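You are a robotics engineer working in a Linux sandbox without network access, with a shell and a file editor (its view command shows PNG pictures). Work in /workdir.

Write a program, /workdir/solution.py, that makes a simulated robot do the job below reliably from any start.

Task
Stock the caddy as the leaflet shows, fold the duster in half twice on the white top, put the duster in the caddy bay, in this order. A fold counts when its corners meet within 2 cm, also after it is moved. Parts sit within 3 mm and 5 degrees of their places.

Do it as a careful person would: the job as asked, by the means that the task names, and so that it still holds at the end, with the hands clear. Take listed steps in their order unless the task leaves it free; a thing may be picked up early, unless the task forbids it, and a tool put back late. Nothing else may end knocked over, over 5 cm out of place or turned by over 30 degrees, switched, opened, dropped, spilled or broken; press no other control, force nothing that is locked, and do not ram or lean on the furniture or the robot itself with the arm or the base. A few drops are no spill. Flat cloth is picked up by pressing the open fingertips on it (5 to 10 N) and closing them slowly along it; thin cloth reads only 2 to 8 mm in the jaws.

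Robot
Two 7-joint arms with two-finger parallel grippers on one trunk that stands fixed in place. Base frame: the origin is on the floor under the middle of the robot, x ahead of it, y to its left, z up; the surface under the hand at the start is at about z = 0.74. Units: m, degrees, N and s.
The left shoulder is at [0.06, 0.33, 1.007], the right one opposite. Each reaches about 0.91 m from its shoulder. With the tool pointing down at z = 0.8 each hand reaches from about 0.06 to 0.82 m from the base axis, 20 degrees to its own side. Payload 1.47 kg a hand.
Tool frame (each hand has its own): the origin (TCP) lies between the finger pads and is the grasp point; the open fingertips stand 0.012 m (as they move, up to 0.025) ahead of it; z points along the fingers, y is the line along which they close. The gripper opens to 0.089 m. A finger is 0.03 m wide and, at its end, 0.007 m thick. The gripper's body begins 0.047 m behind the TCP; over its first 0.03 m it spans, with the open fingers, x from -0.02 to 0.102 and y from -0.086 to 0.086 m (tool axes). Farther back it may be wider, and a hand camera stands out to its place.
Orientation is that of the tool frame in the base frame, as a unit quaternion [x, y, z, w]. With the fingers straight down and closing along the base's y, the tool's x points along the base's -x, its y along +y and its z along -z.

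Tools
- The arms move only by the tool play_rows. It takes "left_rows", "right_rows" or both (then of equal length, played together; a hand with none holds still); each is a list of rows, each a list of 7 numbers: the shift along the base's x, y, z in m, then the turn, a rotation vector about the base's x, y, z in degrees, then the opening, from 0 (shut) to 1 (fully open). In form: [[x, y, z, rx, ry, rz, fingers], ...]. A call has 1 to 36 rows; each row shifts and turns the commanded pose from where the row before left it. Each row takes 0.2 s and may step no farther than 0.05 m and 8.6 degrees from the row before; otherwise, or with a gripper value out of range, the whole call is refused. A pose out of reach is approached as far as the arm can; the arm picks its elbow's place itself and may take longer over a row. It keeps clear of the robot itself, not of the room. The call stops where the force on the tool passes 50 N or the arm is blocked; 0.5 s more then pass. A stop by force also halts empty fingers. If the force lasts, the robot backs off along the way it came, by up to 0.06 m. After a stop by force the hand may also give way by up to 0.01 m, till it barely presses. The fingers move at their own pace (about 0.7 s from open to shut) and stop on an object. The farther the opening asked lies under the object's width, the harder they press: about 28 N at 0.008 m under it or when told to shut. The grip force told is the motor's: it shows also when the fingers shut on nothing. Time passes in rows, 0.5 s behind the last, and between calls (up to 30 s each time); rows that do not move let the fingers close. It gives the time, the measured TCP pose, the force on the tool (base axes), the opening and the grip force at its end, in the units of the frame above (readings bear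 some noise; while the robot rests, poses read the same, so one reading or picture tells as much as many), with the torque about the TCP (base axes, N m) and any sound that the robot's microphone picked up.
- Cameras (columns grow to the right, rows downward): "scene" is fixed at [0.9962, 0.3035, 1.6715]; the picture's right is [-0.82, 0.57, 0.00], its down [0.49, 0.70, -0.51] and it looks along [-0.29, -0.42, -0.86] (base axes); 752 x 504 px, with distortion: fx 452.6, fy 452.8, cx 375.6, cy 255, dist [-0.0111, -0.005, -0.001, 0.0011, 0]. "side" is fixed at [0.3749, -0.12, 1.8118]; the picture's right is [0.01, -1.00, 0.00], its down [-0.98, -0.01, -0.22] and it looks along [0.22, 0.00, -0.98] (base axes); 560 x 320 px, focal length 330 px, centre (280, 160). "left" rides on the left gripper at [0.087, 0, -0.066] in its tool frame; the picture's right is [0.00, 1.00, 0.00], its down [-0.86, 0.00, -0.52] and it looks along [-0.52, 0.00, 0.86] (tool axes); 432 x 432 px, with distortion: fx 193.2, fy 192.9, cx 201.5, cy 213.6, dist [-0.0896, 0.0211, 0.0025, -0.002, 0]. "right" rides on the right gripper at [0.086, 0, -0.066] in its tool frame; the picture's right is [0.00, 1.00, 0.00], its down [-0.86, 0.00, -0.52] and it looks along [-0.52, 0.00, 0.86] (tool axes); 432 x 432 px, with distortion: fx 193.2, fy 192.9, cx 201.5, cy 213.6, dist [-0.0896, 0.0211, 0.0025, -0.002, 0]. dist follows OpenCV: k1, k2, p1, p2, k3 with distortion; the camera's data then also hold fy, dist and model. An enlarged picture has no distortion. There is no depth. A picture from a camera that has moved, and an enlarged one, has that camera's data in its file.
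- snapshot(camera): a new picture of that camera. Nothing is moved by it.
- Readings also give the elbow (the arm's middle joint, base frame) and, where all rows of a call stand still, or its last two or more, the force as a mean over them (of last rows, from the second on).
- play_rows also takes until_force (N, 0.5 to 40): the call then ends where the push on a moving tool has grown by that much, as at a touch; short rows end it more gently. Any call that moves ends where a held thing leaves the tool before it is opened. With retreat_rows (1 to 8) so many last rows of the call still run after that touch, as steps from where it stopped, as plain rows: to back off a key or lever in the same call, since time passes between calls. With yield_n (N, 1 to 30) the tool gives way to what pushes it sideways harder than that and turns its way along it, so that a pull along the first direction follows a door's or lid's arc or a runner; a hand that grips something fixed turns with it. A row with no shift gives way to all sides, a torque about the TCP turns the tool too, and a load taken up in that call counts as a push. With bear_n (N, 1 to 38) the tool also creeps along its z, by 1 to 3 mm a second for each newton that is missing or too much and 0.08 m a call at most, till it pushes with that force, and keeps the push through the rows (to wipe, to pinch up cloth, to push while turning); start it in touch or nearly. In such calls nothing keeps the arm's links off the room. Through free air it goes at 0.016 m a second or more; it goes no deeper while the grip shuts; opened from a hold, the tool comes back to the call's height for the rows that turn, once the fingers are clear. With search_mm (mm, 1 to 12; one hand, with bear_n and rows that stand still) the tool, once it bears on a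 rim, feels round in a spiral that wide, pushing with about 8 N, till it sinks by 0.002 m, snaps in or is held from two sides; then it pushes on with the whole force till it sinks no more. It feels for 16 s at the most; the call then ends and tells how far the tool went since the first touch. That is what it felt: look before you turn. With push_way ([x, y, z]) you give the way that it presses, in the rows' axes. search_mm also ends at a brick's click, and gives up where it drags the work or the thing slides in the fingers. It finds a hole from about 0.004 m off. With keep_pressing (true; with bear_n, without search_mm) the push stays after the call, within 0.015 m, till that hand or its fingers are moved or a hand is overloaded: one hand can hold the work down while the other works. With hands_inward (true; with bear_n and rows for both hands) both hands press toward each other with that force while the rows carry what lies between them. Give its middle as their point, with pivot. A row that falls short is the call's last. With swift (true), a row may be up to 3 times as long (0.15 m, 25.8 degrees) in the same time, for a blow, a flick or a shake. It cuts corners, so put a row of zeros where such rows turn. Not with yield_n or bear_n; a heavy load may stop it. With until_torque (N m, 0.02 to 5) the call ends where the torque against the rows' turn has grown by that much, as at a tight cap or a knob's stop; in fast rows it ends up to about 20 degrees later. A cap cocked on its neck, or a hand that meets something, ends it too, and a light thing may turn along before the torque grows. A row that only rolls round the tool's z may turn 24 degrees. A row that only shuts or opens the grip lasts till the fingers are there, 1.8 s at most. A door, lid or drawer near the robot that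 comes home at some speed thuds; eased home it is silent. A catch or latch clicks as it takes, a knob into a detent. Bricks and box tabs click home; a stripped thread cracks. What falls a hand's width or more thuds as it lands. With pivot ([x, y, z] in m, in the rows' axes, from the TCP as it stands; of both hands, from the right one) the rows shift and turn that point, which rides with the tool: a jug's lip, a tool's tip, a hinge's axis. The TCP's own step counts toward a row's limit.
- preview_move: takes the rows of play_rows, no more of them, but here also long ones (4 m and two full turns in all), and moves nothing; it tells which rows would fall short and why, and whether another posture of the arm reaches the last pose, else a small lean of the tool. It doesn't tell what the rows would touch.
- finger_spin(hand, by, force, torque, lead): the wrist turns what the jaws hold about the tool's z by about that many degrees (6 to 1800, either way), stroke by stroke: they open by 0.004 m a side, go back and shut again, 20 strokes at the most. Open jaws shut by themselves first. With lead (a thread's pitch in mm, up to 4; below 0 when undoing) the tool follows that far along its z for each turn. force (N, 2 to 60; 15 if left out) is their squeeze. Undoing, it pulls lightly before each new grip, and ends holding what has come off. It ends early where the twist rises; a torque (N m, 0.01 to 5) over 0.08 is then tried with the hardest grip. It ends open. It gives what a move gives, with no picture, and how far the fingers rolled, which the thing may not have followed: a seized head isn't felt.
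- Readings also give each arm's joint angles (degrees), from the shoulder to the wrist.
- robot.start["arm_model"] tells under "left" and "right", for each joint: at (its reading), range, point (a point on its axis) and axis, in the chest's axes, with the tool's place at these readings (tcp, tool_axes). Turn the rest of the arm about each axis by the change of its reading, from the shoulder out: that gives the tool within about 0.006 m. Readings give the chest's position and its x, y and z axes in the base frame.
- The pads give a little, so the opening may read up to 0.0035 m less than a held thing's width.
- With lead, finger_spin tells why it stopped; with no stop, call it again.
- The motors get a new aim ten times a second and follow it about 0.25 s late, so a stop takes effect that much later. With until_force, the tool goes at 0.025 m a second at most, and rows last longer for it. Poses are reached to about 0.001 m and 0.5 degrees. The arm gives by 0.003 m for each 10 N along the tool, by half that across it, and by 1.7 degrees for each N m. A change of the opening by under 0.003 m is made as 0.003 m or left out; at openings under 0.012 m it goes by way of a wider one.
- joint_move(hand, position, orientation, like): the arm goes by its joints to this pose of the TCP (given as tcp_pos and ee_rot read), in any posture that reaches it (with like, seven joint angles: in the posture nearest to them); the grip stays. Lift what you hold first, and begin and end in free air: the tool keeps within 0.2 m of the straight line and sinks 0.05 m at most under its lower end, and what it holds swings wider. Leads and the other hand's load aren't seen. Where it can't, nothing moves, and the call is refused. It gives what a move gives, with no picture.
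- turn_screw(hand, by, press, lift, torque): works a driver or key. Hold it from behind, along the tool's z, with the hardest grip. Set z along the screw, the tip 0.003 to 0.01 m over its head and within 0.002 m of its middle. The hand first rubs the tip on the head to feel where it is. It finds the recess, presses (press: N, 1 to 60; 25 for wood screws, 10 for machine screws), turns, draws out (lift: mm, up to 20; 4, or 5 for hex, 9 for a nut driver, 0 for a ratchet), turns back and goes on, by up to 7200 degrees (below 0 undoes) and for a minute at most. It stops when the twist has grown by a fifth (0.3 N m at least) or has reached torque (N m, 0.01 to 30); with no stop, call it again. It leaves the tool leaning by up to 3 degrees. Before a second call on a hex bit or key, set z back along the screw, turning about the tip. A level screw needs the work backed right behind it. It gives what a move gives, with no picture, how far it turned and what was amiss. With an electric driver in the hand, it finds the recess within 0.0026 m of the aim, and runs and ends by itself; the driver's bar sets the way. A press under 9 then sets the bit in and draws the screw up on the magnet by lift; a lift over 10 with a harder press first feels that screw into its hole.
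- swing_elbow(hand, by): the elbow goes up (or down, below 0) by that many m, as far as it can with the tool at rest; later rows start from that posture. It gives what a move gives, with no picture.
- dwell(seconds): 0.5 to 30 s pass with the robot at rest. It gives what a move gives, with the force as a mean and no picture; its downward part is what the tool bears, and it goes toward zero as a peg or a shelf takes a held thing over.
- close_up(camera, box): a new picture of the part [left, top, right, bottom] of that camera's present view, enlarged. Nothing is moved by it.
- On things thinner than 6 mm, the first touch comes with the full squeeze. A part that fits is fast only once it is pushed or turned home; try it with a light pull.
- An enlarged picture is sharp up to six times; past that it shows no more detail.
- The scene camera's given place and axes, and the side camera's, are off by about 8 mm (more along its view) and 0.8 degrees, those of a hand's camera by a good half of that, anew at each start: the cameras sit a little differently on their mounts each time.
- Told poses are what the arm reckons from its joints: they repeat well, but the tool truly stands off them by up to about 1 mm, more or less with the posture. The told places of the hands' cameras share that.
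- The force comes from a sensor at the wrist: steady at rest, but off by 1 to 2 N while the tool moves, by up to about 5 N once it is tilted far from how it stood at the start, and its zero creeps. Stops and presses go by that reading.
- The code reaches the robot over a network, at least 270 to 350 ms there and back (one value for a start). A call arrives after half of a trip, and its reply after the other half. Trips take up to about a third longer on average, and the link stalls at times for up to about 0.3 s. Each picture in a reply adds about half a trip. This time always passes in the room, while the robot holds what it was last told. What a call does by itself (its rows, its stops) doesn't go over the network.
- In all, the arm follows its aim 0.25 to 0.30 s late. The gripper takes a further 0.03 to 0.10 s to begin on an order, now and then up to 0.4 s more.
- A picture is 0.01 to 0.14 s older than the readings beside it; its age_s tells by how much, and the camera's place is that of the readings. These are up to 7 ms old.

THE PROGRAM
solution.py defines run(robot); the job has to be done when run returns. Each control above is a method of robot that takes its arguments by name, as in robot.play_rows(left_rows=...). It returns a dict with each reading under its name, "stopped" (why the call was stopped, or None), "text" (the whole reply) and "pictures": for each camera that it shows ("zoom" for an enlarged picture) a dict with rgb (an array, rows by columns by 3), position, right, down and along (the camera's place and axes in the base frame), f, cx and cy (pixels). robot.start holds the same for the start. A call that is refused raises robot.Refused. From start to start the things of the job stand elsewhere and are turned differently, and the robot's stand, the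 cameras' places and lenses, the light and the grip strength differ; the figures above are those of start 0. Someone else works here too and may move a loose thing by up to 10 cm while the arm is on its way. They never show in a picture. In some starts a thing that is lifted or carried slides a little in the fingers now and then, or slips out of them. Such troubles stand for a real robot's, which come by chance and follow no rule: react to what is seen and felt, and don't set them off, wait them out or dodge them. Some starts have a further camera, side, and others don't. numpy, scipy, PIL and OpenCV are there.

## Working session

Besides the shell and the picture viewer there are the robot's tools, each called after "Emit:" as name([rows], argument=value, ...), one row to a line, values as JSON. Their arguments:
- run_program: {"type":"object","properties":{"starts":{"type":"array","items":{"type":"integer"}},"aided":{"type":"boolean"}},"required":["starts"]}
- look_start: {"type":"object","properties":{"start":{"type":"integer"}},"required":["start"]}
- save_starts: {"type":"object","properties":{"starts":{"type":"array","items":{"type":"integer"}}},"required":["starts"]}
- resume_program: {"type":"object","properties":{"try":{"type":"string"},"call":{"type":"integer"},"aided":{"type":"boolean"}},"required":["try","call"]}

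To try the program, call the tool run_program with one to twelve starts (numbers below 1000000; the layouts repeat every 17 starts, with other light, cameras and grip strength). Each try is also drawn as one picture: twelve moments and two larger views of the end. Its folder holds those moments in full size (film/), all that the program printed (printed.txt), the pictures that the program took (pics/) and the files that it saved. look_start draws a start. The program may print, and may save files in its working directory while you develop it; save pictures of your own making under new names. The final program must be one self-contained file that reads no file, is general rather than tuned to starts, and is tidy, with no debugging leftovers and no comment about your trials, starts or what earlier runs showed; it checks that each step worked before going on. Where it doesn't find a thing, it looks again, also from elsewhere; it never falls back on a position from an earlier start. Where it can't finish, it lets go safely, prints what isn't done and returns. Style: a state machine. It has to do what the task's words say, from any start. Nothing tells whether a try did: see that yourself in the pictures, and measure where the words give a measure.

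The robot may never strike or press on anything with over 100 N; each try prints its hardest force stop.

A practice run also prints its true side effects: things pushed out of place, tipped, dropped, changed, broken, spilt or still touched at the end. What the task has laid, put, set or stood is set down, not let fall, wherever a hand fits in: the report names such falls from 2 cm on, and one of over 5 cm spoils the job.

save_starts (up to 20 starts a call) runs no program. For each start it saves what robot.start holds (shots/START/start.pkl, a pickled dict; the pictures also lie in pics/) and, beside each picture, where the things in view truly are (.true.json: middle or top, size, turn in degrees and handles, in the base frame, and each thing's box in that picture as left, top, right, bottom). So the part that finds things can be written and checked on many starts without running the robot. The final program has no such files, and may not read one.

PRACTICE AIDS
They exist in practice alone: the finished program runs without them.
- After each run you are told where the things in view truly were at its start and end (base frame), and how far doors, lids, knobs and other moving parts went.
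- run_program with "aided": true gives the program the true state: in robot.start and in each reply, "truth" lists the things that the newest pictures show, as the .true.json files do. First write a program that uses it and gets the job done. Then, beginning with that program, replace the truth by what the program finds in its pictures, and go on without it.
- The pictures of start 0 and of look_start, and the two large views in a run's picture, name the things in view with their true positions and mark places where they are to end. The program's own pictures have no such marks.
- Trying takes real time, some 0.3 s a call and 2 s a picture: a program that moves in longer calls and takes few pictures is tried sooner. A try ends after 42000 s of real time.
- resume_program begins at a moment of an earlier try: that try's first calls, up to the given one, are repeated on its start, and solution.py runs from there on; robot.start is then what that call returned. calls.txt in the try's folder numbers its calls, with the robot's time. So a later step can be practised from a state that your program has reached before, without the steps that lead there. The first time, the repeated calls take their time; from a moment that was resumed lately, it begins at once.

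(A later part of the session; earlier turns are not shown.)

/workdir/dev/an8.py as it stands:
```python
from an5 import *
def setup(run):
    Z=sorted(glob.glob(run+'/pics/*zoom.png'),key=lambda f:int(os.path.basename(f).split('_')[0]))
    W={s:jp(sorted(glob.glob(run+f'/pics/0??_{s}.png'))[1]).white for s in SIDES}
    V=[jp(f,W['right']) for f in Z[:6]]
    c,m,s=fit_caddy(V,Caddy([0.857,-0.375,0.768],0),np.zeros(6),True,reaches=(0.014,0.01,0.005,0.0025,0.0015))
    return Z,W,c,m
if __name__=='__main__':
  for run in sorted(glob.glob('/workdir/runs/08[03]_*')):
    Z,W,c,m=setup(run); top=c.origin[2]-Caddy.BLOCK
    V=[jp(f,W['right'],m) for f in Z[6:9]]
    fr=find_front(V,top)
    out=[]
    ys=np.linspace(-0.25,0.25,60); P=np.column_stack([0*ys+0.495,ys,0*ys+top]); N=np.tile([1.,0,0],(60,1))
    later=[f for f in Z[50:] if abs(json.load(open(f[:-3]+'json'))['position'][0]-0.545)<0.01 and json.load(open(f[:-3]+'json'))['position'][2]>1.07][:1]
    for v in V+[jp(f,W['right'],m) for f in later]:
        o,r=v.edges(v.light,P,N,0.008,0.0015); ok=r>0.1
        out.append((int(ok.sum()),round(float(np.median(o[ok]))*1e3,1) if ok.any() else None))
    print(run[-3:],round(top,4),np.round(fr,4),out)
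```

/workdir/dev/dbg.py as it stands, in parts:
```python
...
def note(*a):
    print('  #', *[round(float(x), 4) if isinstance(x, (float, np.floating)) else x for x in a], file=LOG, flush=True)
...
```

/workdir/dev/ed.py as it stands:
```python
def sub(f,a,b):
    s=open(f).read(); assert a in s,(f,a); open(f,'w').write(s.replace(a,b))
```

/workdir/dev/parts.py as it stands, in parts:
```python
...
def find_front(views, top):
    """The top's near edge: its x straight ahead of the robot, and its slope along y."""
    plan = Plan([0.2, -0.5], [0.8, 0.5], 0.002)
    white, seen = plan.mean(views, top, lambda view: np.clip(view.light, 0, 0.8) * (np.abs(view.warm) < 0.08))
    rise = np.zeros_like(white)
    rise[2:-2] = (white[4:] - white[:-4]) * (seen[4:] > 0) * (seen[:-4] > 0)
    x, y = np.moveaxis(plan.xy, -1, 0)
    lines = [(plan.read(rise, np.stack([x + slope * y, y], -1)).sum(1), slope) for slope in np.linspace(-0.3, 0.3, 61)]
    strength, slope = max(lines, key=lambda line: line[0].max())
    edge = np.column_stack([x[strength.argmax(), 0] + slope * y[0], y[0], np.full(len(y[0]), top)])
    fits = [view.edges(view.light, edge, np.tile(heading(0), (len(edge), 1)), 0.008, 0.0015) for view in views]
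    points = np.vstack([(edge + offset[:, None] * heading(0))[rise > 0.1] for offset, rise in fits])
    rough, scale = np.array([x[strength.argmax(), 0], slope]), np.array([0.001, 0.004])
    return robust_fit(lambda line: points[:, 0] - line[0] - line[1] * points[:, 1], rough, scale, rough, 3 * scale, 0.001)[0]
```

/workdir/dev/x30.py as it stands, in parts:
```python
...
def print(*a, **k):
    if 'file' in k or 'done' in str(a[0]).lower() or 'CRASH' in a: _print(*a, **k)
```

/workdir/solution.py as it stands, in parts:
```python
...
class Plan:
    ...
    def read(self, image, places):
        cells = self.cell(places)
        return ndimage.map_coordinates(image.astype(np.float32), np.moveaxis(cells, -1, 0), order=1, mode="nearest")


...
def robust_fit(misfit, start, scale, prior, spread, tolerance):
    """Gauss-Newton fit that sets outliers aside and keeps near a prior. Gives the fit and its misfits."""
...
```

```bash
cd /workdir/dev; python3 - <<'E'
from ed import sub
sub('parts.py','''    return robust_fit(lambda line: points[:, 0] - line[0] - line[1] * points[:, 1], rough, scale, rough, 3 * scale, 0.001)[0]
''','''    line, _ = robust_fit(lambda line: points[:, 0] - line[0] - line[1] * points[:, 1], rough, scale, rough, 3 * scale, 0.001)
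    return line.tolist()
''')
E
./clean; head -12 an5.py; timeout 500 python3 an8.py | head -30
python3 - <<'E'
import ast,re
src=open('/workdir/solution.py').read()
t=ast.parse(src)
names=set()
for n in ast.walk(t):
    if isinstance(n,(ast.FunctionDef,ast.ClassDef)): names.add(n.name)
    if isinstance(n,ast.Name) and isinstance(n.ctx,ast.Store) and n.id.isupper(): names.add(n.id)
print([n for n in names if len(re.findall(r'\b'+n+r'\b',src))<2])
print([l for l in src.splitlines() if len(l)>130 or 'note(' in l or 'open(' in l or 'truth' in l])
import builtins
defined=set(dir(builtins))
for n in ast.walk(t):
    if isinstance(n,(ast.FunctionDef,ast.ClassDef)): defined.add(n.name)
    if isinstance(n,ast.Name) and isinstance(n.ctx,ast.Store): defined.add(n.id)
    if isinstance(n,ast.arg): defined.add(n.arg)
    if isinstance(n,ast.alias): defined.add(n.asname or n.name)
    if isinstance(n,ast.ExceptHandler) and n.name: defined.add(n.name)
print({n.id for n in ast.walk(t) if isinstance(n,ast.Name)}-defined)
E
diff /workdir/runs/083_start114/solution.py /workdir/solution.py
```

```text
2204 ../solution.py
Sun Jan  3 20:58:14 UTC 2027
from off import *
def jp(f,white=None,m=np.zeros(6)):
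    p=json.load(open(f[:-3]+'json')); p['rgb']=cv2.imread(f)[:,:,::-1]; return View(p,0.0889,white,m)
def replay(run):
    Z=sorted(glob.glob(run+'/pics/*zoom.png'),key=lambda f:int(os.path.basename(f).split('_')[0]))
    W={s:jp(sorted(glob.glob(run+f'/pics/0??_{s}.png'))[1]).white for s in SIDES}
    c,m,s=fit_caddy([jp(f,W['right']) for f in Z[:6]],Caddy([0.857,-0.375,0.768],0),np.zeros(6),True,reaches=(0.014,0.01,0.005,0.0025,0.0015))
    box=None
    for f in Z[50:]:
        p=json.load(open(f[:-3]+'json')); n=os.path.basename(f).split('_')[0]
        if p['position'][2]>1.07:
            bay=p['position'][1]<-0.3
102 0.7401 [ 0.4943 -0.0028] [(20, -1.0), (29, -0.5), (49, -0.7), (50, 0.0)]
103 0.7397 [0.4953 0.0052] [(21, -0.2), (30, -0.4), (49, 0.2), (50, -0.7)]
104 0.7396 [0.4948 0.0019] [(22, -0.4), (29, -0.4), (46, -0.3), (50, -0.1)]
105 0.7399 [ 0.4956 -0.0033] [(23, 0.7), (30, 1.2), (48, 0.6), (50, 1.5)]
106 0.7395 [0.4963 0.0039] [(22, 0.8), (31, 1.0), (42, 1.1), (50, 0.0)]
107 0.7397 [ 0.4948 -0.0005] [(21, -0.1), (28, 0.0), (49, -0.4)]
108 0.7405 [0.4969 0.0015] [(21, 1.9), (28, 2.4), (40, 1.5), (50, 1.9)]
109 0.7389 [ 0.4961 -0.007 ] [(21, 1.5), (29, 1.4), (49, 1.4), (50, 2.5)]
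110 0.7396 [0.4968 0.0074] [(21, 1.7), (29, 1.1), (49, 1.4), (50, 0.1)]
111 0.7404 [0.4951 0.0069] [(23, -0.6), (30, -0.3), (48, -0.2), (50, -0.4)]
112 0.7399 [0.4951 0.005 ] [(20, -0.2), (29, -0.3), (48, -0.1), (50, -0.8)]
113 0.7404 [0.4961 0.0002] [(21, 1.2), (31, 1.3), (48, 1.0), (50, 1.0)]
114 0.7402 [0.4944 0.0025] [(22, -0.9), (30, -1.1), (49, -0.6), (50, -0.9)]
115 0.7398 [0.4958 0.0003] [(21, 0.8), (28, 0.7), (42, 0.9), (50, 0.8)]
116 0.7386 [ 0.4968 -0.0006] [(22, 1.7), (29, 1.9), (45, 1.8), (50, 0.8)]
117 0.7402 [0.4939 0.0028] [(21, -1.5), (30, -1.3), (48, -1.1), (50, -1.1)]
118 0.7402 [0.4962 0.0004] [(22, 1.0), (32, 1.1), (48, 1.4), (50, 1.2)]
119 0.74 [0.4948 0.0018] [(20, -0.6), (31, -0.1), (41, -0.4), (50, -0.4)]
120 0.74 [0.4963 0.0041] [(21, 0.7), (30, 0.9), (49, 1.3), (50, 0.6)]
121 0.7401 [0.4961 0.0096] [(21, 0.5), (31, 0.3), (48, 0.8), (50, -0.7)]
122 0.7394 [0.4961 0.0008] [(20, 1.1), (29, 1.2), (49, 1.0), (50, 0.7)]
123 0.7394 [0.4963 0.0076] [(22, 0.8), (30, 0.8), (49, 1.0), (50, -0.7)]
124 0.7395 [ 0.4934 -0.0039] [(21, -1.6), (29, -1.2), (41, -1.5), (50, -0.7)]
125 0.7392 [ 0.4941 -0.0008] [(21, -0.7), (30, -1.0), (44, -0.8), (50, -1.1)]
['fold_once', 'check_stock', 'check_bay', 'fold_twice', 'stock', 'check_fold', 'stow', 'search']
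[]
set()
633c633,638
<     return x[strength.argmax(), 0], slope
---
>     edge = np.column_stack([x[strength.argmax(), 0] + slope * y[0], y[0], np.full(len(y[0]), top)])
>     fits = [view.edges(view.light, edge, np.tile(heading(0), (len(edge), 1)), 0.008, 0.0015) for view in views]
>     points = np.vstack([(edge + offset[:, None] * heading(0))[rise > 0.1] for offset, rise in fits])
>     rough, scale = np.array([x[strength.argmax(), 0], slope]), np.array([0.001, 0.004])
>     line, _ = robust_fit(lambda line: points[:, 0] - line[0] - line[1] * points[:, 1], rough, scale, rough, 3 * scale, 0.001)
>     return line.tolist()
678,679c683,685
<         if "blocked" in (reply["stopped"] or "") and ("leant" in reply["text"] or name == "joint_move"):
<             raise Blocked("an arm was blocked")
---
>         stopped = reply["stopped"] or ""
>         if "passed its limit" in stopped or ("blocked" in stopped and ("leant" in reply["text"] or name == "joint_move")):
>             raise Blocked(f"{name} {stopped}")
1537,1538c1543,1544
< SCOOP = [(-0.042, 0.04, 0.07), (-0.042, -0.04, 0.07), (-0.006, -0.04, 0.07), (-0.006, -0.022, 0.05), (-0.008, -0.008, 0.034),
<          (-0.01, -0.002, 0.02)]
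---
> DIVE = [(-0.042, 0.04, 0.07), (-0.042, -0.04, 0.07), (-0.008, -0.04, 0.07)]
> SCOOP = [(-0.008, -0.022, 0.05), (-0.009, -0.008, 0.034), (-0.0105, -0.002, 0.02)]
1729c1735
<         rig.move(**{side: [(p,), (p + 0.08 * UP,)] for side, p in clear.items()}, speed=0.09)
---
>         rig.move(**{side: [(p,), (p + 0.14 * UP,)] for side, p in clear.items()}, speed=0.09)
1927,1930c1933,1943
<         def lead_lower_fingers(depth, height, gap):
<             lower = tool_axes(yaw, 65) @ [-gap / 2, 0, tip_length(gap) - PINCH_AHEAD]
<             speed = 0.1 if gap > 0.06 else 0.04
<             return pair.go((self.place(depth, aside, height) - lower, yaw, 65), gap=gap, speed=speed, least=2)
---
>         def lead_lower_fingers(stages, **options):
>             for depth, height, gap in stages:
>                 lower = tool_axes(yaw, 65) @ [-gap / 2, 0, tip_length(gap) - PINCH_AHEAD]
>                 if pair.go((self.place(depth, aside, height) - lower, yaw, 65), gap=gap, least=2, **options):
>                     self.bench.front[0] -= 0.002
>                     back_out("the fingers met the top's edge")
> 
>         def back_out(why):
>             rig.move(**{side: [(None, None, max(rig.asked[side], 0.03))] for side in SIDES}, least=2)
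>             rig.move(**{side: [(rig.pos(side) - 0.04 * heading(yaw),)] for side in SIDES}, speed=0.04)
>             raise Trouble(why)
1941,1942c1954,1956
<         if not any(lead_lower_fingers(*stage) for stage in SCOOP):
<             rig.move(**{side: [(None, None, 0.0)] for side in SIDES}, least=6, settle=2)
---
>         lead_lower_fingers(DIVE, speed=0.1)
>         lead_lower_fingers(SCOOP, speed=0.025, until_force=8)
>         rig.move(**{side: [(None, None, 0.0)] for side in SIDES}, least=6, settle=2)
1944,1946c1958
<             for depth in (-0.012, -0.045):
<                 lead_lower_fingers(depth, -0.012, 0.045)
<             raise Trouble("the fingers did not get hold of all layers")
---
>             back_out("the fingers did not get hold of all layers")
2145,2146c2157,2158
<         """Whether all layers end together at the near corners on these sides. The safety margin shrinks as attempts run out."""
<         limits = np.add(limits, 0.004 * self.openings / self.OPENINGS)
---
>         """Whether all layers end together at the near corners on these sides. The last attempts do with less margin."""
>         limits = np.add(limits, np.interp(self.openings / self.OPENINGS, (0.6, 1.0), (0.0, 0.004)))
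2184c2196
<         box = self.folded(outline, SQUARE / 2, 0.02, 0.02)
---
>         box = self.folded(outline, SQUARE / 2, 0.0165, 0.02)
```

```bash
cd /workdir; nproc; for d in runs/083_*; do echo $d $(stat -c %y $d/solution.py | cut -c12-19) $(stat -c %y $d/printed.txt | cut -c12-19) $(ls -tr --full-time $d/pics | sed -n 2p | awk '{print substr($7,1,8)}') $(tail -1 $d/calls.txt); done; df -h /workdir | tail -1; du -sh runs; cat dev/ends.py; cp solution.py /workdir/dev/solution_v89.txt; rm -rf dev_bak89; cp -r dev dev_bak89
```

```text
2
runs/083_start114 13:21:03 17:00:22 00:00:00 1843 4972.7 s joint_move
runs/083_start115 13:21:05 14:02:54 00:00:00 495 1167.7 s joint_move
runs/083_start116 13:21:21 15:47:36 00:00:00 1242 3241.2 s joint_move
runs/083_start117 13:21:22 16:20:29 00:00:00 1529 4229.4 s joint_move
runs/083_start118 13:21:22 13:47:22 00:00:00 359 771.7 s joint_move
runs/083_start119 13:21:04 14:49:01 00:00:00 765 1974.8 s joint_move
runs/083_start120 13:21:23 17:09:25 00:00:00 1945 5341.7 s joint_move
runs/083_start121 13:21:01 19:16:11 00:00:00 3151 8491.2 s joint_move
runs/083_start122 13:21:04 17:42:49 00:00:00 2368 6274.9 s joint_move
runs/083_start123 13:21:20 13:51:28 00:00:00 441 944.6 s joint_move
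runs/083_start124 13:21:03 17:32:21 00:00:00 2106 5724.3 s joint_move
runs/083_start125 13:21:22 14:00:51 00:00:00 451 1050.0 s joint_move
/dev/vda        252G  8.2G   74G  11% /
6.6G	runs
import math,itertools
C={102:[[0.559, -0.443, 0.747], [0.559, -0.437, 0.748], [0.563, -0.44, 0.753], [0.565, -0.441, 0.756]],
103:[[0.573, -0.448, 0.747], [0.576, -0.454, 0.754], [0.569, -0.45, 0.754], [0.571, -0.444, 0.751]],
104:[[0.563, -0.443, 0.751], [0.565, -0.44, 0.75], [0.558, -0.442, 0.747], [0.565, -0.442, 0.754]],
105:[[0.563, -0.447, 0.75], [0.569, -0.443, 0.754], [0.561, -0.449, 0.747], [0.564, -0.444, 0.749]],
106:[[0.563, -0.44, 0.749], [0.563, -0.444, 0.747], [0.566, -0.439, 0.763], [0.564, -0.438, 0.761]],
108:[[0.548, -0.436, 0.748], [0.555, -0.437, 0.759], [0.56, -0.441, 0.758], [0.562, -0.447, 0.747]],
109:[[0.562, -0.45, 0.747], [0.564, -0.442, 0.752], [0.565, -0.445, 0.753], [0.57, -0.444, 0.757]],
110:[[0.565, -0.44, 0.751], [0.566, -0.434, 0.76], [0.558, -0.439, 0.747], [0.566, -0.439, 0.749]],
111:[[0.56, -0.445, 0.747], [0.571, -0.446, 0.749], [0.567, -0.445, 0.749], [0.567, -0.447, 0.756]],
112:[[0.564, -0.436, 0.749], [0.563, -0.441, 0.747], [0.566, -0.437, 0.753], [0.563, -0.436, 0.751]],
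113:[[0.558, -0.446, 0.747], [0.547, -0.438, 0.747], [0.56, -0.44, 0.751], [0.561, -0.441, 0.755]]}
for k,c in C.items(): print(k,round(1e3*max(math.dist(a,b) for a,b in itertools.combinations(c,2)),1))
```

Emit:
run_program(starts=[126,127,128,129,130,131,132,133,134,135,136,137], aided=false)

```text
start 126: the program ran to its end; ended at 10736 s after 3966 calls; force stops 0; side effects: none; picture: runs/089_start126/film.png
truly, at the start (base frame, m): spare capacitor middle [0.561, -0.218, 0.766], turned -85.0 degrees; spare capacitor middle [0.648, -0.207, 0.766], turned -61.0 degrees; spare capacitor middle [0.597, -0.07, 0.766], turned -101.0 degrees; spare capacitor middle [0.749, -0.069, 0.766], turned -81.0 degrees; spare capacitor middle [0.76, -0.175, 0.766], turned -119.0 degrees; spare bearing middle [0.576, -0.139, 0.745], turned -58.0 degrees; spare bearing middle [0.647, -0.137, 0.745], turned -109.0 degrees; spare bearing middle [0.698, -0.052, 0.745], turned -93.0 degrees; rubber bobbin middle [0.573, -0.012, 0.753], turned -65.0 degrees; rubber bobbin middle [0.705, -0.163, 0.753], turned -113.0 degrees; duster middle [0.671, 0.211, 0.761], its own corners [[0.72, 0.25, 0.741], [0.786, 0.159, 0.742], [0.646, 0.246, 0.792], [0.588, 0.315, 0.744]], 22% lying open; white top top [0.845, -0.065, 0.74], turned -90.0 degrees; caddy bay top [0.649, -0.375, 0.746], turned -90.0 degrees; wooden caddy middle [0.71, -0.375, 0.769], turned -90.0 degrees
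truly, at the end (base frame, m): spare capacitor middle [0.857, -0.471, 0.772], turned -137.0 degrees; spare capacitor middle [0.857, -0.327, 0.772], turned -68.0 degrees; spare capacitor middle [0.857, -0.422, 0.772], turned -112.0 degrees; spare capacitor middle [0.857, -0.278, 0.772], turned -92.0 degrees; spare capacitor middle [0.857, -0.374, 0.772], turned -128.0 degrees; spare bearing middle [0.799, -0.278, 0.773], turned -73.0 degrees; spare bearing middle [0.799, -0.326, 0.773], turned -117.0 degrees; spare bearing middle [0.799, -0.374, 0.773], turned -106.0 degrees; rubber bobbin middle [0.798, -0.422, 0.781], turned -81.0 degrees; rubber bobbin middle [0.798, -0.47, 0.781], turned -122.0 degrees; duster middle [0.673, 0.246, 0.756], its own corners [[0.616, 0.161, 0.751], [0.711, 0.169, 0.741], [0.607, 0.218, 0.767], [0.587, 0.325, 0.755]], 26% lying open; white top top [0.845, -0.065, 0.74], turned -90.0 degrees; caddy bay top [0.65, -0.375, 0.746], turned -90.0 degrees; wooden caddy middle [0.71, -0.375, 0.769], turned -90.0 degrees
FOLD_TWICE: the fingers did not get hold of both layers
FOLD_ONCE: the duster slipped out of the fingers
FOLD_ONCE: something slipped out of the fingers
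FOLD_ONCE: the duster slipped out of the fingers
FOLD_TWICE: the fingers did not get hold of both layers
FOLD_ONCE: the duster slipped out of the fingers
FOLD_ONCE: the duster slipped out of the fingers
FOLD_ONCE: the duster slipped out of the fingers
FOLD_TWICE: the fingers did not get hold of both layers
FOLD_ONCE: the duster slipped out of the fingers
FOLD_TWICE: the fingers did not get hold of both layers
Not done: the duster is not folded twice and in the bay.

start 127: the program ran to its end; ended at 2352 s after 907 calls; force stops 0; side effects: none; picture: runs/089_start127/film.png
truly, at the start (base frame, m): spare capacitor middle [0.588, -0.136, 0.766], turned -88.0 degrees; spare capacitor middle [0.623, -0.209, 0.766], turned -94.0 degrees; spare capacitor middle [0.583, -0.075, 0.766], turned -66.0 degrees; spare capacitor middle [0.655, -0.052, 0.766], turned -114.0 degrees; spare capacitor middle [0.739, -0.106, 0.766], turned -76.0 degrees; spare bearing middle [0.534, -0.13, 0.745], turned -76.0 degrees; spare bearing middle [0.717, -0.041, 0.745], turned -115.0 degrees; spare bearing middle [0.748, 0.026, 0.745], turned -65.0 degrees; rubber bobbin middle [0.541, 0.033, 0.753], turned -64.0 degrees; rubber bobbin middle [0.757, -0.169, 0.753], turned -66.0 degrees; duster middle [0.671, 0.211, 0.761], its own corners [[0.72, 0.25, 0.741], [0.786, 0.159, 0.742], [0.646, 0.246, 0.792], [0.588, 0.315, 0.744]], 22% lying open; white top top [0.845, -0.065, 0.74], turned -90.0 degrees; caddy bay top [0.649, -0.375, 0.746], turned -90.0 degrees
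truly, at the end (base frame, m): spare capacitor middle [0.857, -0.279, 0.772], turned -99.0 degrees; spare capacitor middle [0.857, -0.375, 0.772], turned -101.0 degrees; spare capacitor middle [0.856, -0.471, 0.772], turned -86.0 degrees; spare capacitor middle [0.857, -0.423, 0.772], turned -123.0 degrees; spare capacitor middle [0.857, -0.327, 0.772], turned -84.0 degrees; spare bearing middle [0.799, -0.327, 0.773], turned -83.0 degrees; spare bearing middle [0.798, -0.374, 0.773], turned -133.0 degrees; spare bearing middle [0.798, -0.278, 0.773], turned -77.0 degrees; rubber bobbin middle [0.798, -0.422, 0.781], turned -79.0 degrees; rubber bobbin middle [0.798, -0.47, 0.781], turned -74.0 degrees; duster middle [0.646, -0.374, 0.75], its own corners [[0.565, -0.443, 0.747], [0.564, -0.44, 0.762], [0.557, -0.438, 0.752], [0.558, -0.437, 0.751]], 26% lying open; white top top [0.845, -0.065, 0.74], turned -90.0 degrees; caddy bay top [0.649, -0.375, 0.746], turned -90.0 degrees; wooden caddy middle [0.71, -0.375, 0.769], turned -90.0 degrees
STOCK: something slipped out of the fingers
STOCK: something slipped out of the fingers
FOLD_TWICE: the fingers did not get hold of both layers
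Done: the caddy is stocked and the duster lies folded in its bay.

start 128: the program ran to its end; ended at 6848 s after 2465 calls; force stops 0; side effects: none; picture: runs/089_start128/film.png
truly, at the start (base frame, m): spare capacitor middle [0.556, -0.219, 0.766], turned -99.0 degrees; spare capacitor middle [0.62, -0.219, 0.766], turned -94.0 degrees; spare capacitor middle [0.706, -0.058, 0.766], turned -105.0 degrees; spare capacitor middle [0.63, -0.08, 0.766], turned -93.0 degrees; spare capacitor middle [0.81, -0.203, 0.766], turned -104.0 degrees; spare bearing middle [0.554, -0.125, 0.745], turned -76.0 degrees; spare bearing middle [0.753, -0.141, 0.745], turned -80.0 degrees; spare bearing middle [0.656, -0.144, 0.745], turned -94.0 degrees; rubber bobbin middle [0.595, -0.02, 0.753], turned -90.0 degrees; rubber bobbin middle [0.685, -0.212, 0.753], turned -97.0 degrees; duster middle [0.671, 0.211, 0.761], its own corners [[0.72, 0.25, 0.741], [0.786, 0.159, 0.742], [0.646, 0.246, 0.792], [0.588, 0.315, 0.744]], 22% lying open; white top top [0.845, -0.065, 0.74], turned -90.0 degrees; caddy bay top [0.649, -0.375, 0.746], turned -90.0 degrees
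truly, at the end (base frame, m): spare capacitor middle [0.857, -0.423, 0.772], turned -157.0 degrees; spare capacitor middle [0.857, -0.471, 0.772], turned -144.0 degrees; spare capacitor middle [0.857, -0.327, 0.772], turned -118.0 degrees; spare capacitor middle [0.857, -0.375, 0.772], turned -107.0 degrees; spare capacitor middle [0.857, -0.279, 0.772], turned -108.0 degrees; spare bearing middle [0.799, -0.278, 0.773], turned -88.0 degrees; spare bearing middle [0.799, -0.374, 0.773], turned -86.0 degrees; spare bearing middle [0.799, -0.326, 0.773], turned -103.0 degrees; rubber bobbin middle [0.799, -0.422, 0.781], turned -105.0 degrees; rubber bobbin middle [0.799, -0.47, 0.781], turned -33.0 degrees; duster middle [0.647, -0.376, 0.751], its own corners [[0.556, -0.438, 0.747], [0.559, -0.437, 0.758], [0.56, -0.442, 0.758], [0.563, -0.447, 0.747]], 26% lying open; white top top [0.845, -0.065, 0.74], turned -90.0 degrees; caddy bay top [0.65, -0.375, 0.746], turned -90.0 degrees; wooden caddy middle [0.711, -0.375, 0.769], turned -90.0 degrees
FOLD_TWICE: the fingers did not get hold of both layers
FOLD_ONCE: something slipped out of the fingers
FOLD_TWICE: the fingers did not get hold of both layers
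Done: the caddy is stocked and the duster lies folded in its bay.

start 129: the program ran to its end; ended at 3398 s after 1301 calls; force stops 0; side effects: none; picture: runs/089_start129/film.png
truly, at the start (base frame, m): spare capacitor middle [0.572, -0.195, 0.766], turned -98.0 degrees; spare capacitor middle [0.757, -0.123, 0.766], turned -105.0 degrees; spare capacitor middle [0.549, -0.072, 0.766], turned -66.0 degrees; spare capacitor middle [0.635, 0.04, 0.766], turned -106.0 degrees; spare capacitor middle [0.709, -0.127, 0.766], turned -91.0 degrees; spare bearing middle [0.56, -0.139, 0.745], turned -72.0 degrees; spare bearing middle [0.645, -0.141, 0.745], turned -124.0 degrees; spare bearing middle [0.724, -0.056, 0.745], turned -74.0 degrees; rubber bobbin middle [0.646, -0.024, 0.753], turned -84.0 degrees; rubber bobbin middle [0.807, -0.126, 0.753], turned -99.0 degrees; duster middle [0.671, 0.211, 0.761], its own corners [[0.72, 0.25, 0.741], [0.786, 0.159, 0.742], [0.646, 0.246, 0.792], [0.588, 0.315, 0.744]], 22% lying open; white top top [0.845, -0.065, 0.74], turned -90.0 degrees; caddy bay top [0.649, -0.375, 0.746], turned -90.0 degrees; wooden caddy middle [0.71, -0.375, 0.769], turned -90.0 degrees
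truly, at the end (base frame, m): spare capacitor middle [0.857, -0.472, 0.772], turned -108.0 degrees; spare capacitor middle [0.858, -0.375, 0.772], turned -112.0 degrees; spare capacitor middle [0.858, -0.279, 0.772], turned -79.0 degrees; spare capacitor middle [0.858, -0.423, 0.772], turned -123.0 degrees; spare capacitor middle [0.857, -0.328, 0.772], turned -98.0 degrees; spare bearing middle [0.799, -0.279, 0.773], turned -77.0 degrees; spare bearing middle [0.799, -0.328, 0.773], turned -133.0 degrees; spare bearing middle [0.799, -0.376, 0.773], turned -85.0 degrees; rubber bobbin middle [0.799, -0.422, 0.781], turned -104.0 degrees; rubber bobbin middle [0.799, -0.471, 0.781], turned -104.0 degrees; duster middle [0.645, -0.375, 0.751], its own corners [[0.559, -0.445, 0.747], [0.571, -0.443, 0.749], [0.568, -0.445, 0.75], [0.568, -0.443, 0.752]], 26% lying open; white top top [0.845, -0.065, 0.74], turned -90.0 degrees; caddy bay top [0.65, -0.375, 0.746], turned -90.0 degrees; wooden caddy middle [0.711, -0.375, 0.769], turned -90.0 degrees
STOCK: a part was no longer where it had been seen
FOLD_TWICE: the fingers did not get hold of both layers
FOLD_TWICE: the fingers did not get hold of both layers
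FOLD_ONCE: the duster slipped out of the fingers
FOLD_TWICE: the fingers did not get hold of both layers
Done: the caddy is stocked and the duster lies folded in its bay.

start 130: the program ran to its end; ended at 1299 s after 541 calls; force stops 0; side effects: none; picture: runs/089_start130/film.png
truly, at the start (base frame, m): spare capacitor middle [0.596, -0.123, 0.766], turned -112.0 degrees; spare capacitor middle [0.619, -0.211, 0.766], turned -123.0 degrees; spare capacitor middle [0.541, -0.205, 0.766], turned -72.0 degrees; spare capacitor middle [0.664, 0.048, 0.766], turned -122.0 degrees; spare capacitor middle [0.733, -0.141, 0.766], turned -78.0 degrees; spare bearing middle [0.534, -0.131, 0.745], turned -95.0 degrees; spare bearing middle [0.728, -0.028, 0.745], turned -54.0 degrees; spare bearing middle [0.654, -0.125, 0.745], turned -88.0 degrees; rubber bobbin middle [0.645, -0.041, 0.753], turned -110.0 degrees; rubber bobbin middle [0.72, -0.203, 0.753], turned -109.0 degrees; duster middle [0.671, 0.211, 0.761], its own corners [[0.72, 0.25, 0.741], [0.786, 0.159, 0.742], [0.646, 0.246, 0.792], [0.588, 0.315, 0.744]], 22% lying open; white top top [0.845, -0.065, 0.74], turned -90.0 degrees; caddy bay top [0.649, -0.375, 0.746], turned -90.0 degrees
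truly, at the end (base frame, m): spare capacitor middle [0.857, -0.278, 0.772], turned -124.0 degrees; spare capacitor middle [0.857, -0.375, 0.772], turned -134.0 degrees; spare capacitor middle [0.857, -0.471, 0.772], turned -82.0 degrees; spare capacitor middle [0.857, -0.327, 0.772], turned -139.0 degrees; spare capacitor middle [0.857, -0.423, 0.772], turned -84.0 degrees; spare bearing middle [0.799, -0.327, 0.773], turned -107.0 degrees; spare bearing middle [0.799, -0.375, 0.773], turned -66.0 degrees; spare bearing middle [0.799, -0.278, 0.773], turned -98.0 degrees; rubber bobbin middle [0.798, -0.471, 0.781], turned -121.0 degrees; rubber bobbin middle [0.798, -0.422, 0.781], turned -116.0 degrees; duster middle [0.655, -0.373, 0.749], its own corners [[0.571, -0.448, 0.748], [0.579, -0.451, 0.748], [0.576, -0.446, 0.757], [0.571, -0.444, 0.757]], 26% lying open; white top top [0.845, -0.065, 0.74], turned -90.0 degrees; caddy bay top [0.65, -0.375, 0.746], turned -90.0 degrees; wooden caddy middle [0.71, -0.375, 0.769], turned -90.0 degrees
STOCK: something slipped out of the fingers
FOLD_TWICE: the duster does not lie as it was seen
FOLD_TWICE: the fingers did not get hold of both layers
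Done: the caddy is stocked and the duster lies folded in its bay.

start 131: the program ran to its end; ended at 947 s after 427 calls; force stops 0; side effects: none; picture: runs/089_start131/film.png
truly, at the start (base frame, m): spare capacitor middle [0.626, -0.135, 0.766], turned -100.0 degrees; spare capacitor middle [0.628, -0.212, 0.766], turned -128.0 degrees; spare capacitor middle [0.555, -0.073, 0.766], turned -95.0 degrees; spare capacitor middle [0.648, -0.006, 0.766], turned -81.0 degrees; spare capacitor middle [0.695, -0.151, 0.766], turned -104.0 degrees; spare bearing middle [0.534, -0.127, 0.745], turned -100.0 degrees; spare bearing middle [0.745, -0.012, 0.745], turned -65.0 degrees; spare bearing middle [0.631, -0.071, 0.745], turned -94.0 degrees; rubber bobbin middle [0.561, -0.013, 0.753], turned -84.0 degrees; rubber bobbin middle [0.768, -0.165, 0.753], turned -124.0 degrees; duster middle [0.671, 0.211, 0.761], its own corners [[0.72, 0.25, 0.741], [0.786, 0.159, 0.742], [0.646, 0.246, 0.792], [0.588, 0.315, 0.744]], 22% lying open; white top top [0.845, -0.065, 0.74], turned -90.0 degrees; caddy bay top [0.649, -0.375, 0.746], turned -90.0 degrees; wooden caddy middle [0.71, -0.375, 0.769], turned -90.0 degrees
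truly, at the end (base frame, m): spare capacitor middle [0.857, -0.28, 0.772], turned -108.0 degrees; spare capacitor middle [0.857, -0.376, 0.772], turned -136.0 degrees; spare capacitor middle [0.857, -0.471, 0.772], turned -100.0 degrees; spare capacitor middle [0.857, -0.327, 0.772], turned -95.0 degrees; spare capacitor middle [0.857, -0.423, 0.772], turned -110.0 degrees; spare bearing middle [0.799, -0.279, 0.773], turned -113.0 degrees; spare bearing middle [0.799, -0.375, 0.773], turned -76.0 degrees; spare bearing middle [0.8, -0.327, 0.773], turned -108.0 degrees; rubber bobbin middle [0.799, -0.422, 0.781], turned -105.0 degrees; rubber bobbin middle [0.799, -0.47, 0.781], turned -134.0 degrees; duster middle [0.657, -0.373, 0.749], its own corners [[0.574, -0.449, 0.748], [0.585, -0.452, 0.747], [0.578, -0.447, 0.753], [0.574, -0.447, 0.752]], 25% lying open; white top top [0.845, -0.065, 0.74], turned -90.0 degrees; caddy bay top [0.65, -0.375, 0.746], turned -90.0 degrees; wooden caddy middle [0.711, -0.375, 0.769], turned -90.0 degrees
STOCK: something slipped out of the fingers
Done: the caddy is stocked and the duster lies folded in its bay.

start 132: the program ran to its end; ended at 10544 s after 3933 calls; force stops 0; side effects: none; picture: runs/089_start132/film.png
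truly, at the start (base frame, m): spare capacitor middle [0.55, -0.203, 0.766], turned -97.0 degrees; spare capacitor middle [0.642, -0.153, 0.766], turned -94.0 degrees; spare capacitor middle [0.526, -0.056, 0.766], turned -86.0 degrees; spare capacitor middle [0.688, 0.065, 0.766], turned -92.0 degrees; spare capacitor middle [0.758, -0.186, 0.766], turned -87.0 degrees; spare bearing middle [0.572, -0.149, 0.745], turned -81.0 degrees; spare bearing middle [0.757, -0.111, 0.745], turned -69.0 degrees; spare bearing middle [0.651, -0.095, 0.745], turned -98.0 degrees; rubber bobbin middle [0.576, 0.038, 0.753], turned -71.0 degrees; rubber bobbin middle [0.697, -0.164, 0.753], turned -87.0 degrees; duster middle [0.671, 0.211, 0.761], its own corners [[0.72, 0.25, 0.741], [0.786, 0.159, 0.742], [0.646, 0.246, 0.792], [0.588, 0.315, 0.744]], 22% lying open; white top top [0.845, -0.065, 0.74], turned -90.0 degrees; caddy bay top [0.649, -0.375, 0.746], turned -90.0 degrees; wooden caddy middle [0.71, -0.375, 0.769], turned -90.0 degrees
truly, at the end (base frame, m): spare capacitor middle [0.857, -0.471, 0.772], turned -105.0 degrees; spare capacitor middle [0.857, -0.422, 0.772], turned -101.0 degrees; spare capacitor middle [0.857, -0.278, 0.772], turned -101.0 degrees; spare capacitor middle [0.857, -0.374, 0.772], turned -109.0 degrees; spare capacitor middle [0.857, -0.326, 0.772], turned -93.0 degrees; spare bearing middle [0.799, -0.326, 0.773], turned -90.0 degrees; spare bearing middle [0.799, -0.374, 0.773], turned -75.0 degrees; spare bearing middle [0.799, -0.278, 0.773], turned -107.0 degrees; rubber bobbin middle [0.798, -0.47, 0.781], turned -91.0 degrees; rubber bobbin middle [0.798, -0.422, 0.781], turned -99.0 degrees; duster middle [0.644, -0.376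, 0.75], its own corners [[0.558, -0.447, 0.747], [0.55, -0.433, 0.752], [0.553, -0.436, 0.753], [0.561, -0.437, 0.755]], 27% lying open; white top top [0.845, -0.065, 0.74], turned -90.0 degrees; caddy bay top [0.65, -0.374, 0.746], turned -90.0 degrees; wooden caddy middle [0.711, -0.374, 0.769], turned -90.0 degrees
STOCK: the fingers did not close on the part
FOLD_ONCE: the hands did not get to where the duster is laid
OPEN_OUT: something slipped out of the fingers
FOLD_TWICE: the fingers did not get hold of both layers
FOLD_ONCE: a pose was not reached
FOLD_TWICE: the fingers did not get hold of both layers
Done: the caddy is stocked and the duster lies folded in its bay.

start 133: the program ran to its end; ended at 7285 s after 2730 calls; force stops 0; side effects: none; picture: runs/089_start133/film.png
truly, at the start (base frame, m): spare capacitor middle [0.552, -0.203, 0.766], turned -100.0 degrees; spare capacitor middle [0.628, -0.201, 0.766], turned -102.0 degrees; spare capacitor middle [0.653, -0.119, 0.766], turned -87.0 degrees; spare capacitor middle [0.656, 0.033, 0.766], turned -95.0 degrees; spare capacitor middle [0.713, -0.129, 0.766], turned -98.0 degrees; spare bearing middle [0.582, -0.145, 0.745], turned -76.0 degrees; spare bearing middle [0.719, -0.061, 0.745], turned -113.0 degrees; spare bearing middle [0.657, -0.068, 0.745], turned -64.0 degrees; rubber bobbin middle [0.568, -0.008, 0.753], turned -118.0 degrees; rubber bobbin middle [0.698, -0.202, 0.753], turned -98.0 degrees; duster middle [0.671, 0.211, 0.761], its own corners [[0.72, 0.25, 0.741], [0.786, 0.159, 0.742], [0.646, 0.246, 0.792], [0.588, 0.315, 0.744]], 22% lying open; white top top [0.845, -0.065, 0.74], turned -90.0 degrees; caddy bay top [0.649, -0.375,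 0.746], turned -90.0 degrees; wooden caddy middle [0.71, -0.375, 0.769], turned -90.0 degrees
truly, at the end (base frame, m): spare capacitor middle [0.857, -0.471, 0.772], turned -109.0 degrees; spare capacitor middle [0.857, -0.375, 0.772], turned -110.0 degrees; spare capacitor middle [0.857, -0.278, 0.772], turned -96.0 degrees; spare capacitor middle [0.857, -0.327, 0.772], turned -111.0 degrees; spare capacitor middle [0.857, -0.423, 0.772], turned -104.0 degrees; spare bearing middle [0.799, -0.279, 0.773], turned -86.0 degrees; spare bearing middle [0.799, -0.327, 0.773], turned -125.0 degrees; spare bearing middle [0.799, -0.374, 0.773], turned -76.0 degrees; rubber bobbin middle [0.799, -0.422, 0.781], turned -134.0 degrees; rubber bobbin middle [0.799, -0.471, 0.781], turned -93.0 degrees; duster middle [0.656, -0.372, 0.75], its own corners [[0.578, -0.446, 0.759], [0.587, -0.452, 0.747], [0.572, -0.444, 0.747], [0.573, -0.444, 0.749]], 26% lying open; white top top [0.845, -0.065, 0.74], turned -90.0 degrees; caddy bay top [0.65, -0.375, 0.746], turned -90.0 degrees; wooden caddy middle [0.711, -0.375, 0.769], turned -90.0 degrees
STOCK: the fingers did not close on the part
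FOLD_TWICE: the fingers did not get hold of both layers
FOLD_TWICE: the fingers did not get hold of both layers
FOLD_ONCE: something slipped out of the fingers
FOLD_TWICE: the fingers did not get hold of both layers
FOLD_TWICE: the fingers did not get hold of both layers
Done: the caddy is stocked and the duster lies folded in its bay.

start 134: the program ran to its end; ended at 10912 s after 4015 calls; force stops 0; side effects: none; picture: runs/089_start134/film.png
truly, at the start (base frame, m): spare capacitor middle [0.549, -0.18, 0.766], turned -81.0 degrees; spare capacitor middle [0.623, -0.212, 0.766], turned -97.0 degrees; spare capacitor middle [0.572, -0.08, 0.766], turned -71.0 degrees; spare capacitor middle [0.648, -0.065, 0.766], turned -79.0 degrees; spare capacitor middle [0.717, -0.15, 0.766], turned -108.0 degrees; spare bearing middle [0.539, -0.13, 0.745], turned -90.0 degrees; spare bearing middle [0.646, -0.133, 0.745], turned -81.0 degrees; spare bearing middle [0.736, 0.015, 0.745], turned -97.0 degrees; rubber bobbin middle [0.547, -0.019, 0.753], turned -89.0 degrees; rubber bobbin middle [0.784, -0.167, 0.753], turned -115.0 degrees; duster middle [0.671, 0.211, 0.761], its own corners [[0.72, 0.25, 0.741], [0.786, 0.159, 0.742], [0.646, 0.246, 0.792], [0.588, 0.315, 0.744]], 22% lying open; white top top [0.845, -0.065, 0.74], turned -90.0 degrees; caddy bay top [0.649, -0.375, 0.746], turned -90.0 degrees
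truly, at the end (base frame, m): spare capacitor middle [0.857, -0.327, 0.772], turned -88.0 degrees; spare capacitor middle [0.857, -0.279, 0.772], turned -104.0 degrees; spare capacitor middle [0.857, -0.375, 0.772], turned -83.0 degrees; spare capacitor middle [0.857, -0.472, 0.772], turned -95.0 degrees; spare capacitor middle [0.857, -0.423, 0.772], turned -114.0 degrees; spare bearing middle [0.799, -0.375, 0.773], turned -104.0 degrees; spare bearing middle [0.799, -0.278, 0.773], turned -89.0 degrees; spare bearing middle [0.799, -0.327, 0.773], turned -109.0 degrees; rubber bobbin middle [0.798, -0.422, 0.781], turned -106.0 degrees; rubber bobbin middle [0.799, -0.471, 0.781], turned -122.0 degrees; duster middle [0.595, 0.257, 0.755], its own corners [[0.547, 0.102, 0.747], [0.594, 0.299, 0.758], [0.696, 0.197, 0.753], [0.625, 0.261, 0.765]], 26% lying open; white top top [0.845, -0.065, 0.74], turned -90.0 degrees; caddy bay top [0.65, -0.375, 0.746], turned -90.0 degrees; wooden caddy middle [0.71, -0.375, 0.769], turned -90.0 degrees
FOLD_ONCE: the fingers did not get hold of the duster
FOLD_TWICE: the fingers did not get hold of both layers
STOW: the fingers did not get hold of all layers
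STOW: the fingers met the top's edge
FOLD_TWICE: the fingers did not get hold of both layers
FOLD_TWICE: the fingers did not get hold of both layers
FOLD_TWICE: the fingers did not get hold of both layers
Not done: the duster is not folded twice and in the bay.

start 135: the program ran to its end; ended at 4754 s after 1818 calls; force stops 0; side effects: none; picture: runs/089_start135/film.png
truly, at the start (base frame, m): spare capacitor middle [0.656, -0.096, 0.766], turned -75.0 degrees; spare capacitor middle [0.649, -0.203, 0.766], turned -90.0 degrees; spare capacitor middle [0.693, -0.012, 0.766], turned -108.0 degrees; spare capacitor middle [0.675, 0.042, 0.766], turned -58.0 degrees; spare capacitor middle [0.707, -0.139, 0.766], turned -62.0 degrees; spare bearing middle [0.555, -0.141, 0.745], turned -88.0 degrees; spare bearing middle [0.62, -0.151, 0.745], turned -77.0 degrees; spare bearing middle [0.719, -0.071, 0.745], turned -111.0 degrees; rubber bobbin middle [0.588, -0.086, 0.753], turned -58.0 degrees; rubber bobbin middle [0.81, -0.178, 0.753], turned -115.0 degrees; duster middle [0.671, 0.211, 0.761], its own corners [[0.72, 0.25, 0.741], [0.786, 0.159, 0.742], [0.646, 0.246, 0.792], [0.588, 0.315, 0.744]], 22% lying open; white top top [0.845, -0.065, 0.74], turned -90.0 degrees; caddy bay top [0.649, -0.375, 0.746], turned -90.0 degrees; wooden caddy middle [0.71, -0.375, 0.769], turned -90.0 degrees
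truly, at the end (base frame, m): spare capacitor middle [0.857, -0.326, 0.772], turned -86.0 degrees; spare capacitor middle [0.857, -0.375, 0.772], turned -98.0 degrees; spare capacitor middle [0.858, -0.423, 0.772], turned -120.0 degrees; spare capacitor middle [0.857, -0.279, 0.772], turned -74.0 degrees; spare capacitor middle [0.858, -0.471, 0.772], turned -68.0 degrees; spare bearing middle [0.799, -0.278, 0.773], turned -102.0 degrees; spare bearing middle [0.8, -0.375, 0.773], turned -83.0 degrees; spare bearing middle [0.799, -0.327, 0.773], turned -123.0 degrees; rubber bobbin middle [0.799, -0.471, 0.781], turned -73.0 degrees; rubber bobbin middle [0.799, -0.422, 0.781], turned -120.0 degrees; duster middle [0.649, -0.373, 0.752], its own corners [[0.567, -0.441, 0.753], [0.573, -0.441, 0.748], [0.574, -0.442, 0.747], [0.587, -0.45, 0.748]], 25% lying open; white top top [0.845, -0.065, 0.74], turned -90.0 degrees; caddy bay top [0.65, -0.375, 0.746], turned -90.0 degrees; wooden caddy middle [0.711, -0.375, 0.769], turned -90.0 degrees
OPEN_OUT: the fingers did not get hold of the duster
FOLD_TWICE: the fingers did not get hold of both layers
FOLD_TWICE: the fingers did not get hold of both layers
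FOLD_TWICE: the fingers did not get hold of both layers
Done: the caddy is stocked and the duster lies folded in its bay.

start 136: the program ran to its end; ended at 4476 s after 1667 calls; force stops 0; side effects: none; picture: runs/089_start136/film.png
truly, at the start (base frame, m): spare capacitor middle [0.53, -0.204, 0.766], turned -77.0 degrees; spare capacitor middle [0.597, -0.179, 0.766], turned -100.0 degrees; spare capacitor middle [0.543, -0.076, 0.766], turned -68.0 degrees; spare capacitor middle [0.641, 0.015, 0.766], turned -92.0 degrees; spare capacitor middle [0.717, -0.109, 0.766], turned -126.0 degrees; spare bearing middle [0.538, -0.142, 0.745], turned -66.0 degrees; spare bearing middle [0.692, -0.05, 0.745], turned -89.0 degrees; spare bearing middle [0.626, -0.114, 0.745], turned -80.0 degrees; rubber bobbin middle [0.56, -0.011, 0.753], turned -83.0 degrees; rubber bobbin middle [0.682, -0.19, 0.753], turned -89.0 degrees; duster middle [0.671, 0.211, 0.761], its own corners [[0.72, 0.25, 0.741], [0.786, 0.159, 0.742], [0.646, 0.246, 0.792], [0.588, 0.315, 0.744]], 22% lying open; white top top [0.845, -0.065, 0.74], turned -90.0 degrees; caddy bay top [0.649, -0.375, 0.746], turned -90.0 degrees; wooden caddy middle [0.71, -0.375, 0.769], turned -90.0 degrees
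truly, at the end (base frame, m): spare capacitor middle [0.857, -0.471, 0.772], turned -82.0 degrees; spare capacitor middle [0.857, -0.422, 0.772], turned -105.0 degrees; spare capacitor middle [0.857, -0.375, 0.772], turned -81.0 degrees; spare capacitor middle [0.857, -0.278, 0.772], turned -108.0 degrees; spare capacitor middle [0.857, -0.326, 0.772], turned -135.0 degrees; spare bearing middle [0.799, -0.326, 0.773], turned -76.0 degrees; spare bearing middle [0.798, -0.374, 0.773], turned -103.0 degrees; spare bearing middle [0.798, -0.278, 0.773], turned -92.0 degrees; rubber bobbin middle [0.799, -0.47, 0.781], turned -104.0 degrees; rubber bobbin middle [0.798, -0.422, 0.781], turned -103.0 degrees; duster middle [0.645, -0.378, 0.751], its own corners [[0.559, -0.442, 0.754], [0.563, -0.445, 0.747], [0.557, -0.44, 0.749], [0.559, -0.442, 0.75]], 26% lying open; white top top [0.845, -0.065, 0.74], turned -90.0 degrees; caddy bay top [0.65, -0.375, 0.746], turned -90.0 degrees; wooden caddy middle [0.71, -0.375, 0.769], turned -90.0 degrees
FOLD_ONCE: the duster slipped out of the fingers
FOLD_ONCE: a pose was not reached
FOLD_TWICE: the fingers did not get hold of both layers
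FOLD_TWICE: the fingers did not get hold of both layers
FOLD_TWICE: the fingers did not get hold of both layers
Done: the caddy is stocked and the duster lies folded in its bay.

start 137: the program ran to its end; ended at 2621 s after 981 calls; force stops 0; side effects: none; picture: runs/089_start137/film.png
truly, at the start (base frame, m): spare capacitor middle [0.579, -0.215, 0.766], turned -86.0 degrees; spare capacitor middle [0.614, -0.169, 0.766], turned -72.0 degrees; spare capacitor middle [0.562, -0.079, 0.766], turned -84.0 degrees; spare capacitor middle [0.717, 0.067, 0.766], turned -66.0 degrees; spare capacitor middle [0.699, -0.122, 0.766], turned -102.0 degrees; spare bearing middle [0.687, -0.037, 0.745], turned -79.0 degrees; spare bearing middle [0.759, -0.164, 0.745], turned -69.0 degrees; spare bearing middle [0.75, 0.007, 0.745], turned -61.0 degrees; rubber bobbin middle [0.647, 0.057, 0.753], turned -66.0 degrees; rubber bobbin middle [0.703, -0.19, 0.753], turned -94.0 degrees; duster middle [0.671, 0.211, 0.761], its own corners [[0.72, 0.25, 0.741], [0.786, 0.159, 0.742], [0.646, 0.246, 0.792], [0.588, 0.315, 0.744]], 22% lying open; white top top [0.845, -0.065, 0.74], turned -90.0 degrees; caddy bay top [0.649, -0.375, 0.746], turned -90.0 degrees; wooden caddy middle [0.71, -0.375, 0.769], turned -90.0 degrees
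truly, at the end (base frame, m): spare capacitor middle [0.857, -0.472, 0.772], turned -89.0 degrees; spare capacitor middle [0.857, -0.423, 0.772], turned -78.0 degrees; spare capacitor middle [0.857, -0.375, 0.772], turned -95.0 degrees; spare capacitor middle [0.857, -0.279, 0.772], turned -81.0 degrees; spare capacitor middle [0.857, -0.326, 0.772], turned -111.0 degrees; spare bearing middle [0.799, -0.326, 0.773], turned -89.0 degrees; spare bearing middle [0.798, -0.278, 0.773], turned -77.0 degrees; spare bearing middle [0.799, -0.374, 0.773], turned -80.0 degrees; rubber bobbin middle [0.798, -0.47, 0.781], turned -84.0 degrees; rubber bobbin middle [0.798, -0.422, 0.781], turned -105.0 degrees; duster middle [0.653, -0.373, 0.75], its own corners [[0.573, -0.447, 0.759], [0.579, -0.451, 0.747], [0.567, -0.446, 0.748], [0.569, -0.444, 0.749]], 26% lying open; white top top [0.845, -0.065, 0.74], turned -90.0 degrees; caddy bay top [0.65, -0.375, 0.746], turned -90.0 degrees; wooden caddy middle [0.71, -0.375, 0.769], turned -90.0 degrees
STOCK: the fingers did not close on the part
Done: the caddy is stocked and the duster lies folded in its bay.
```

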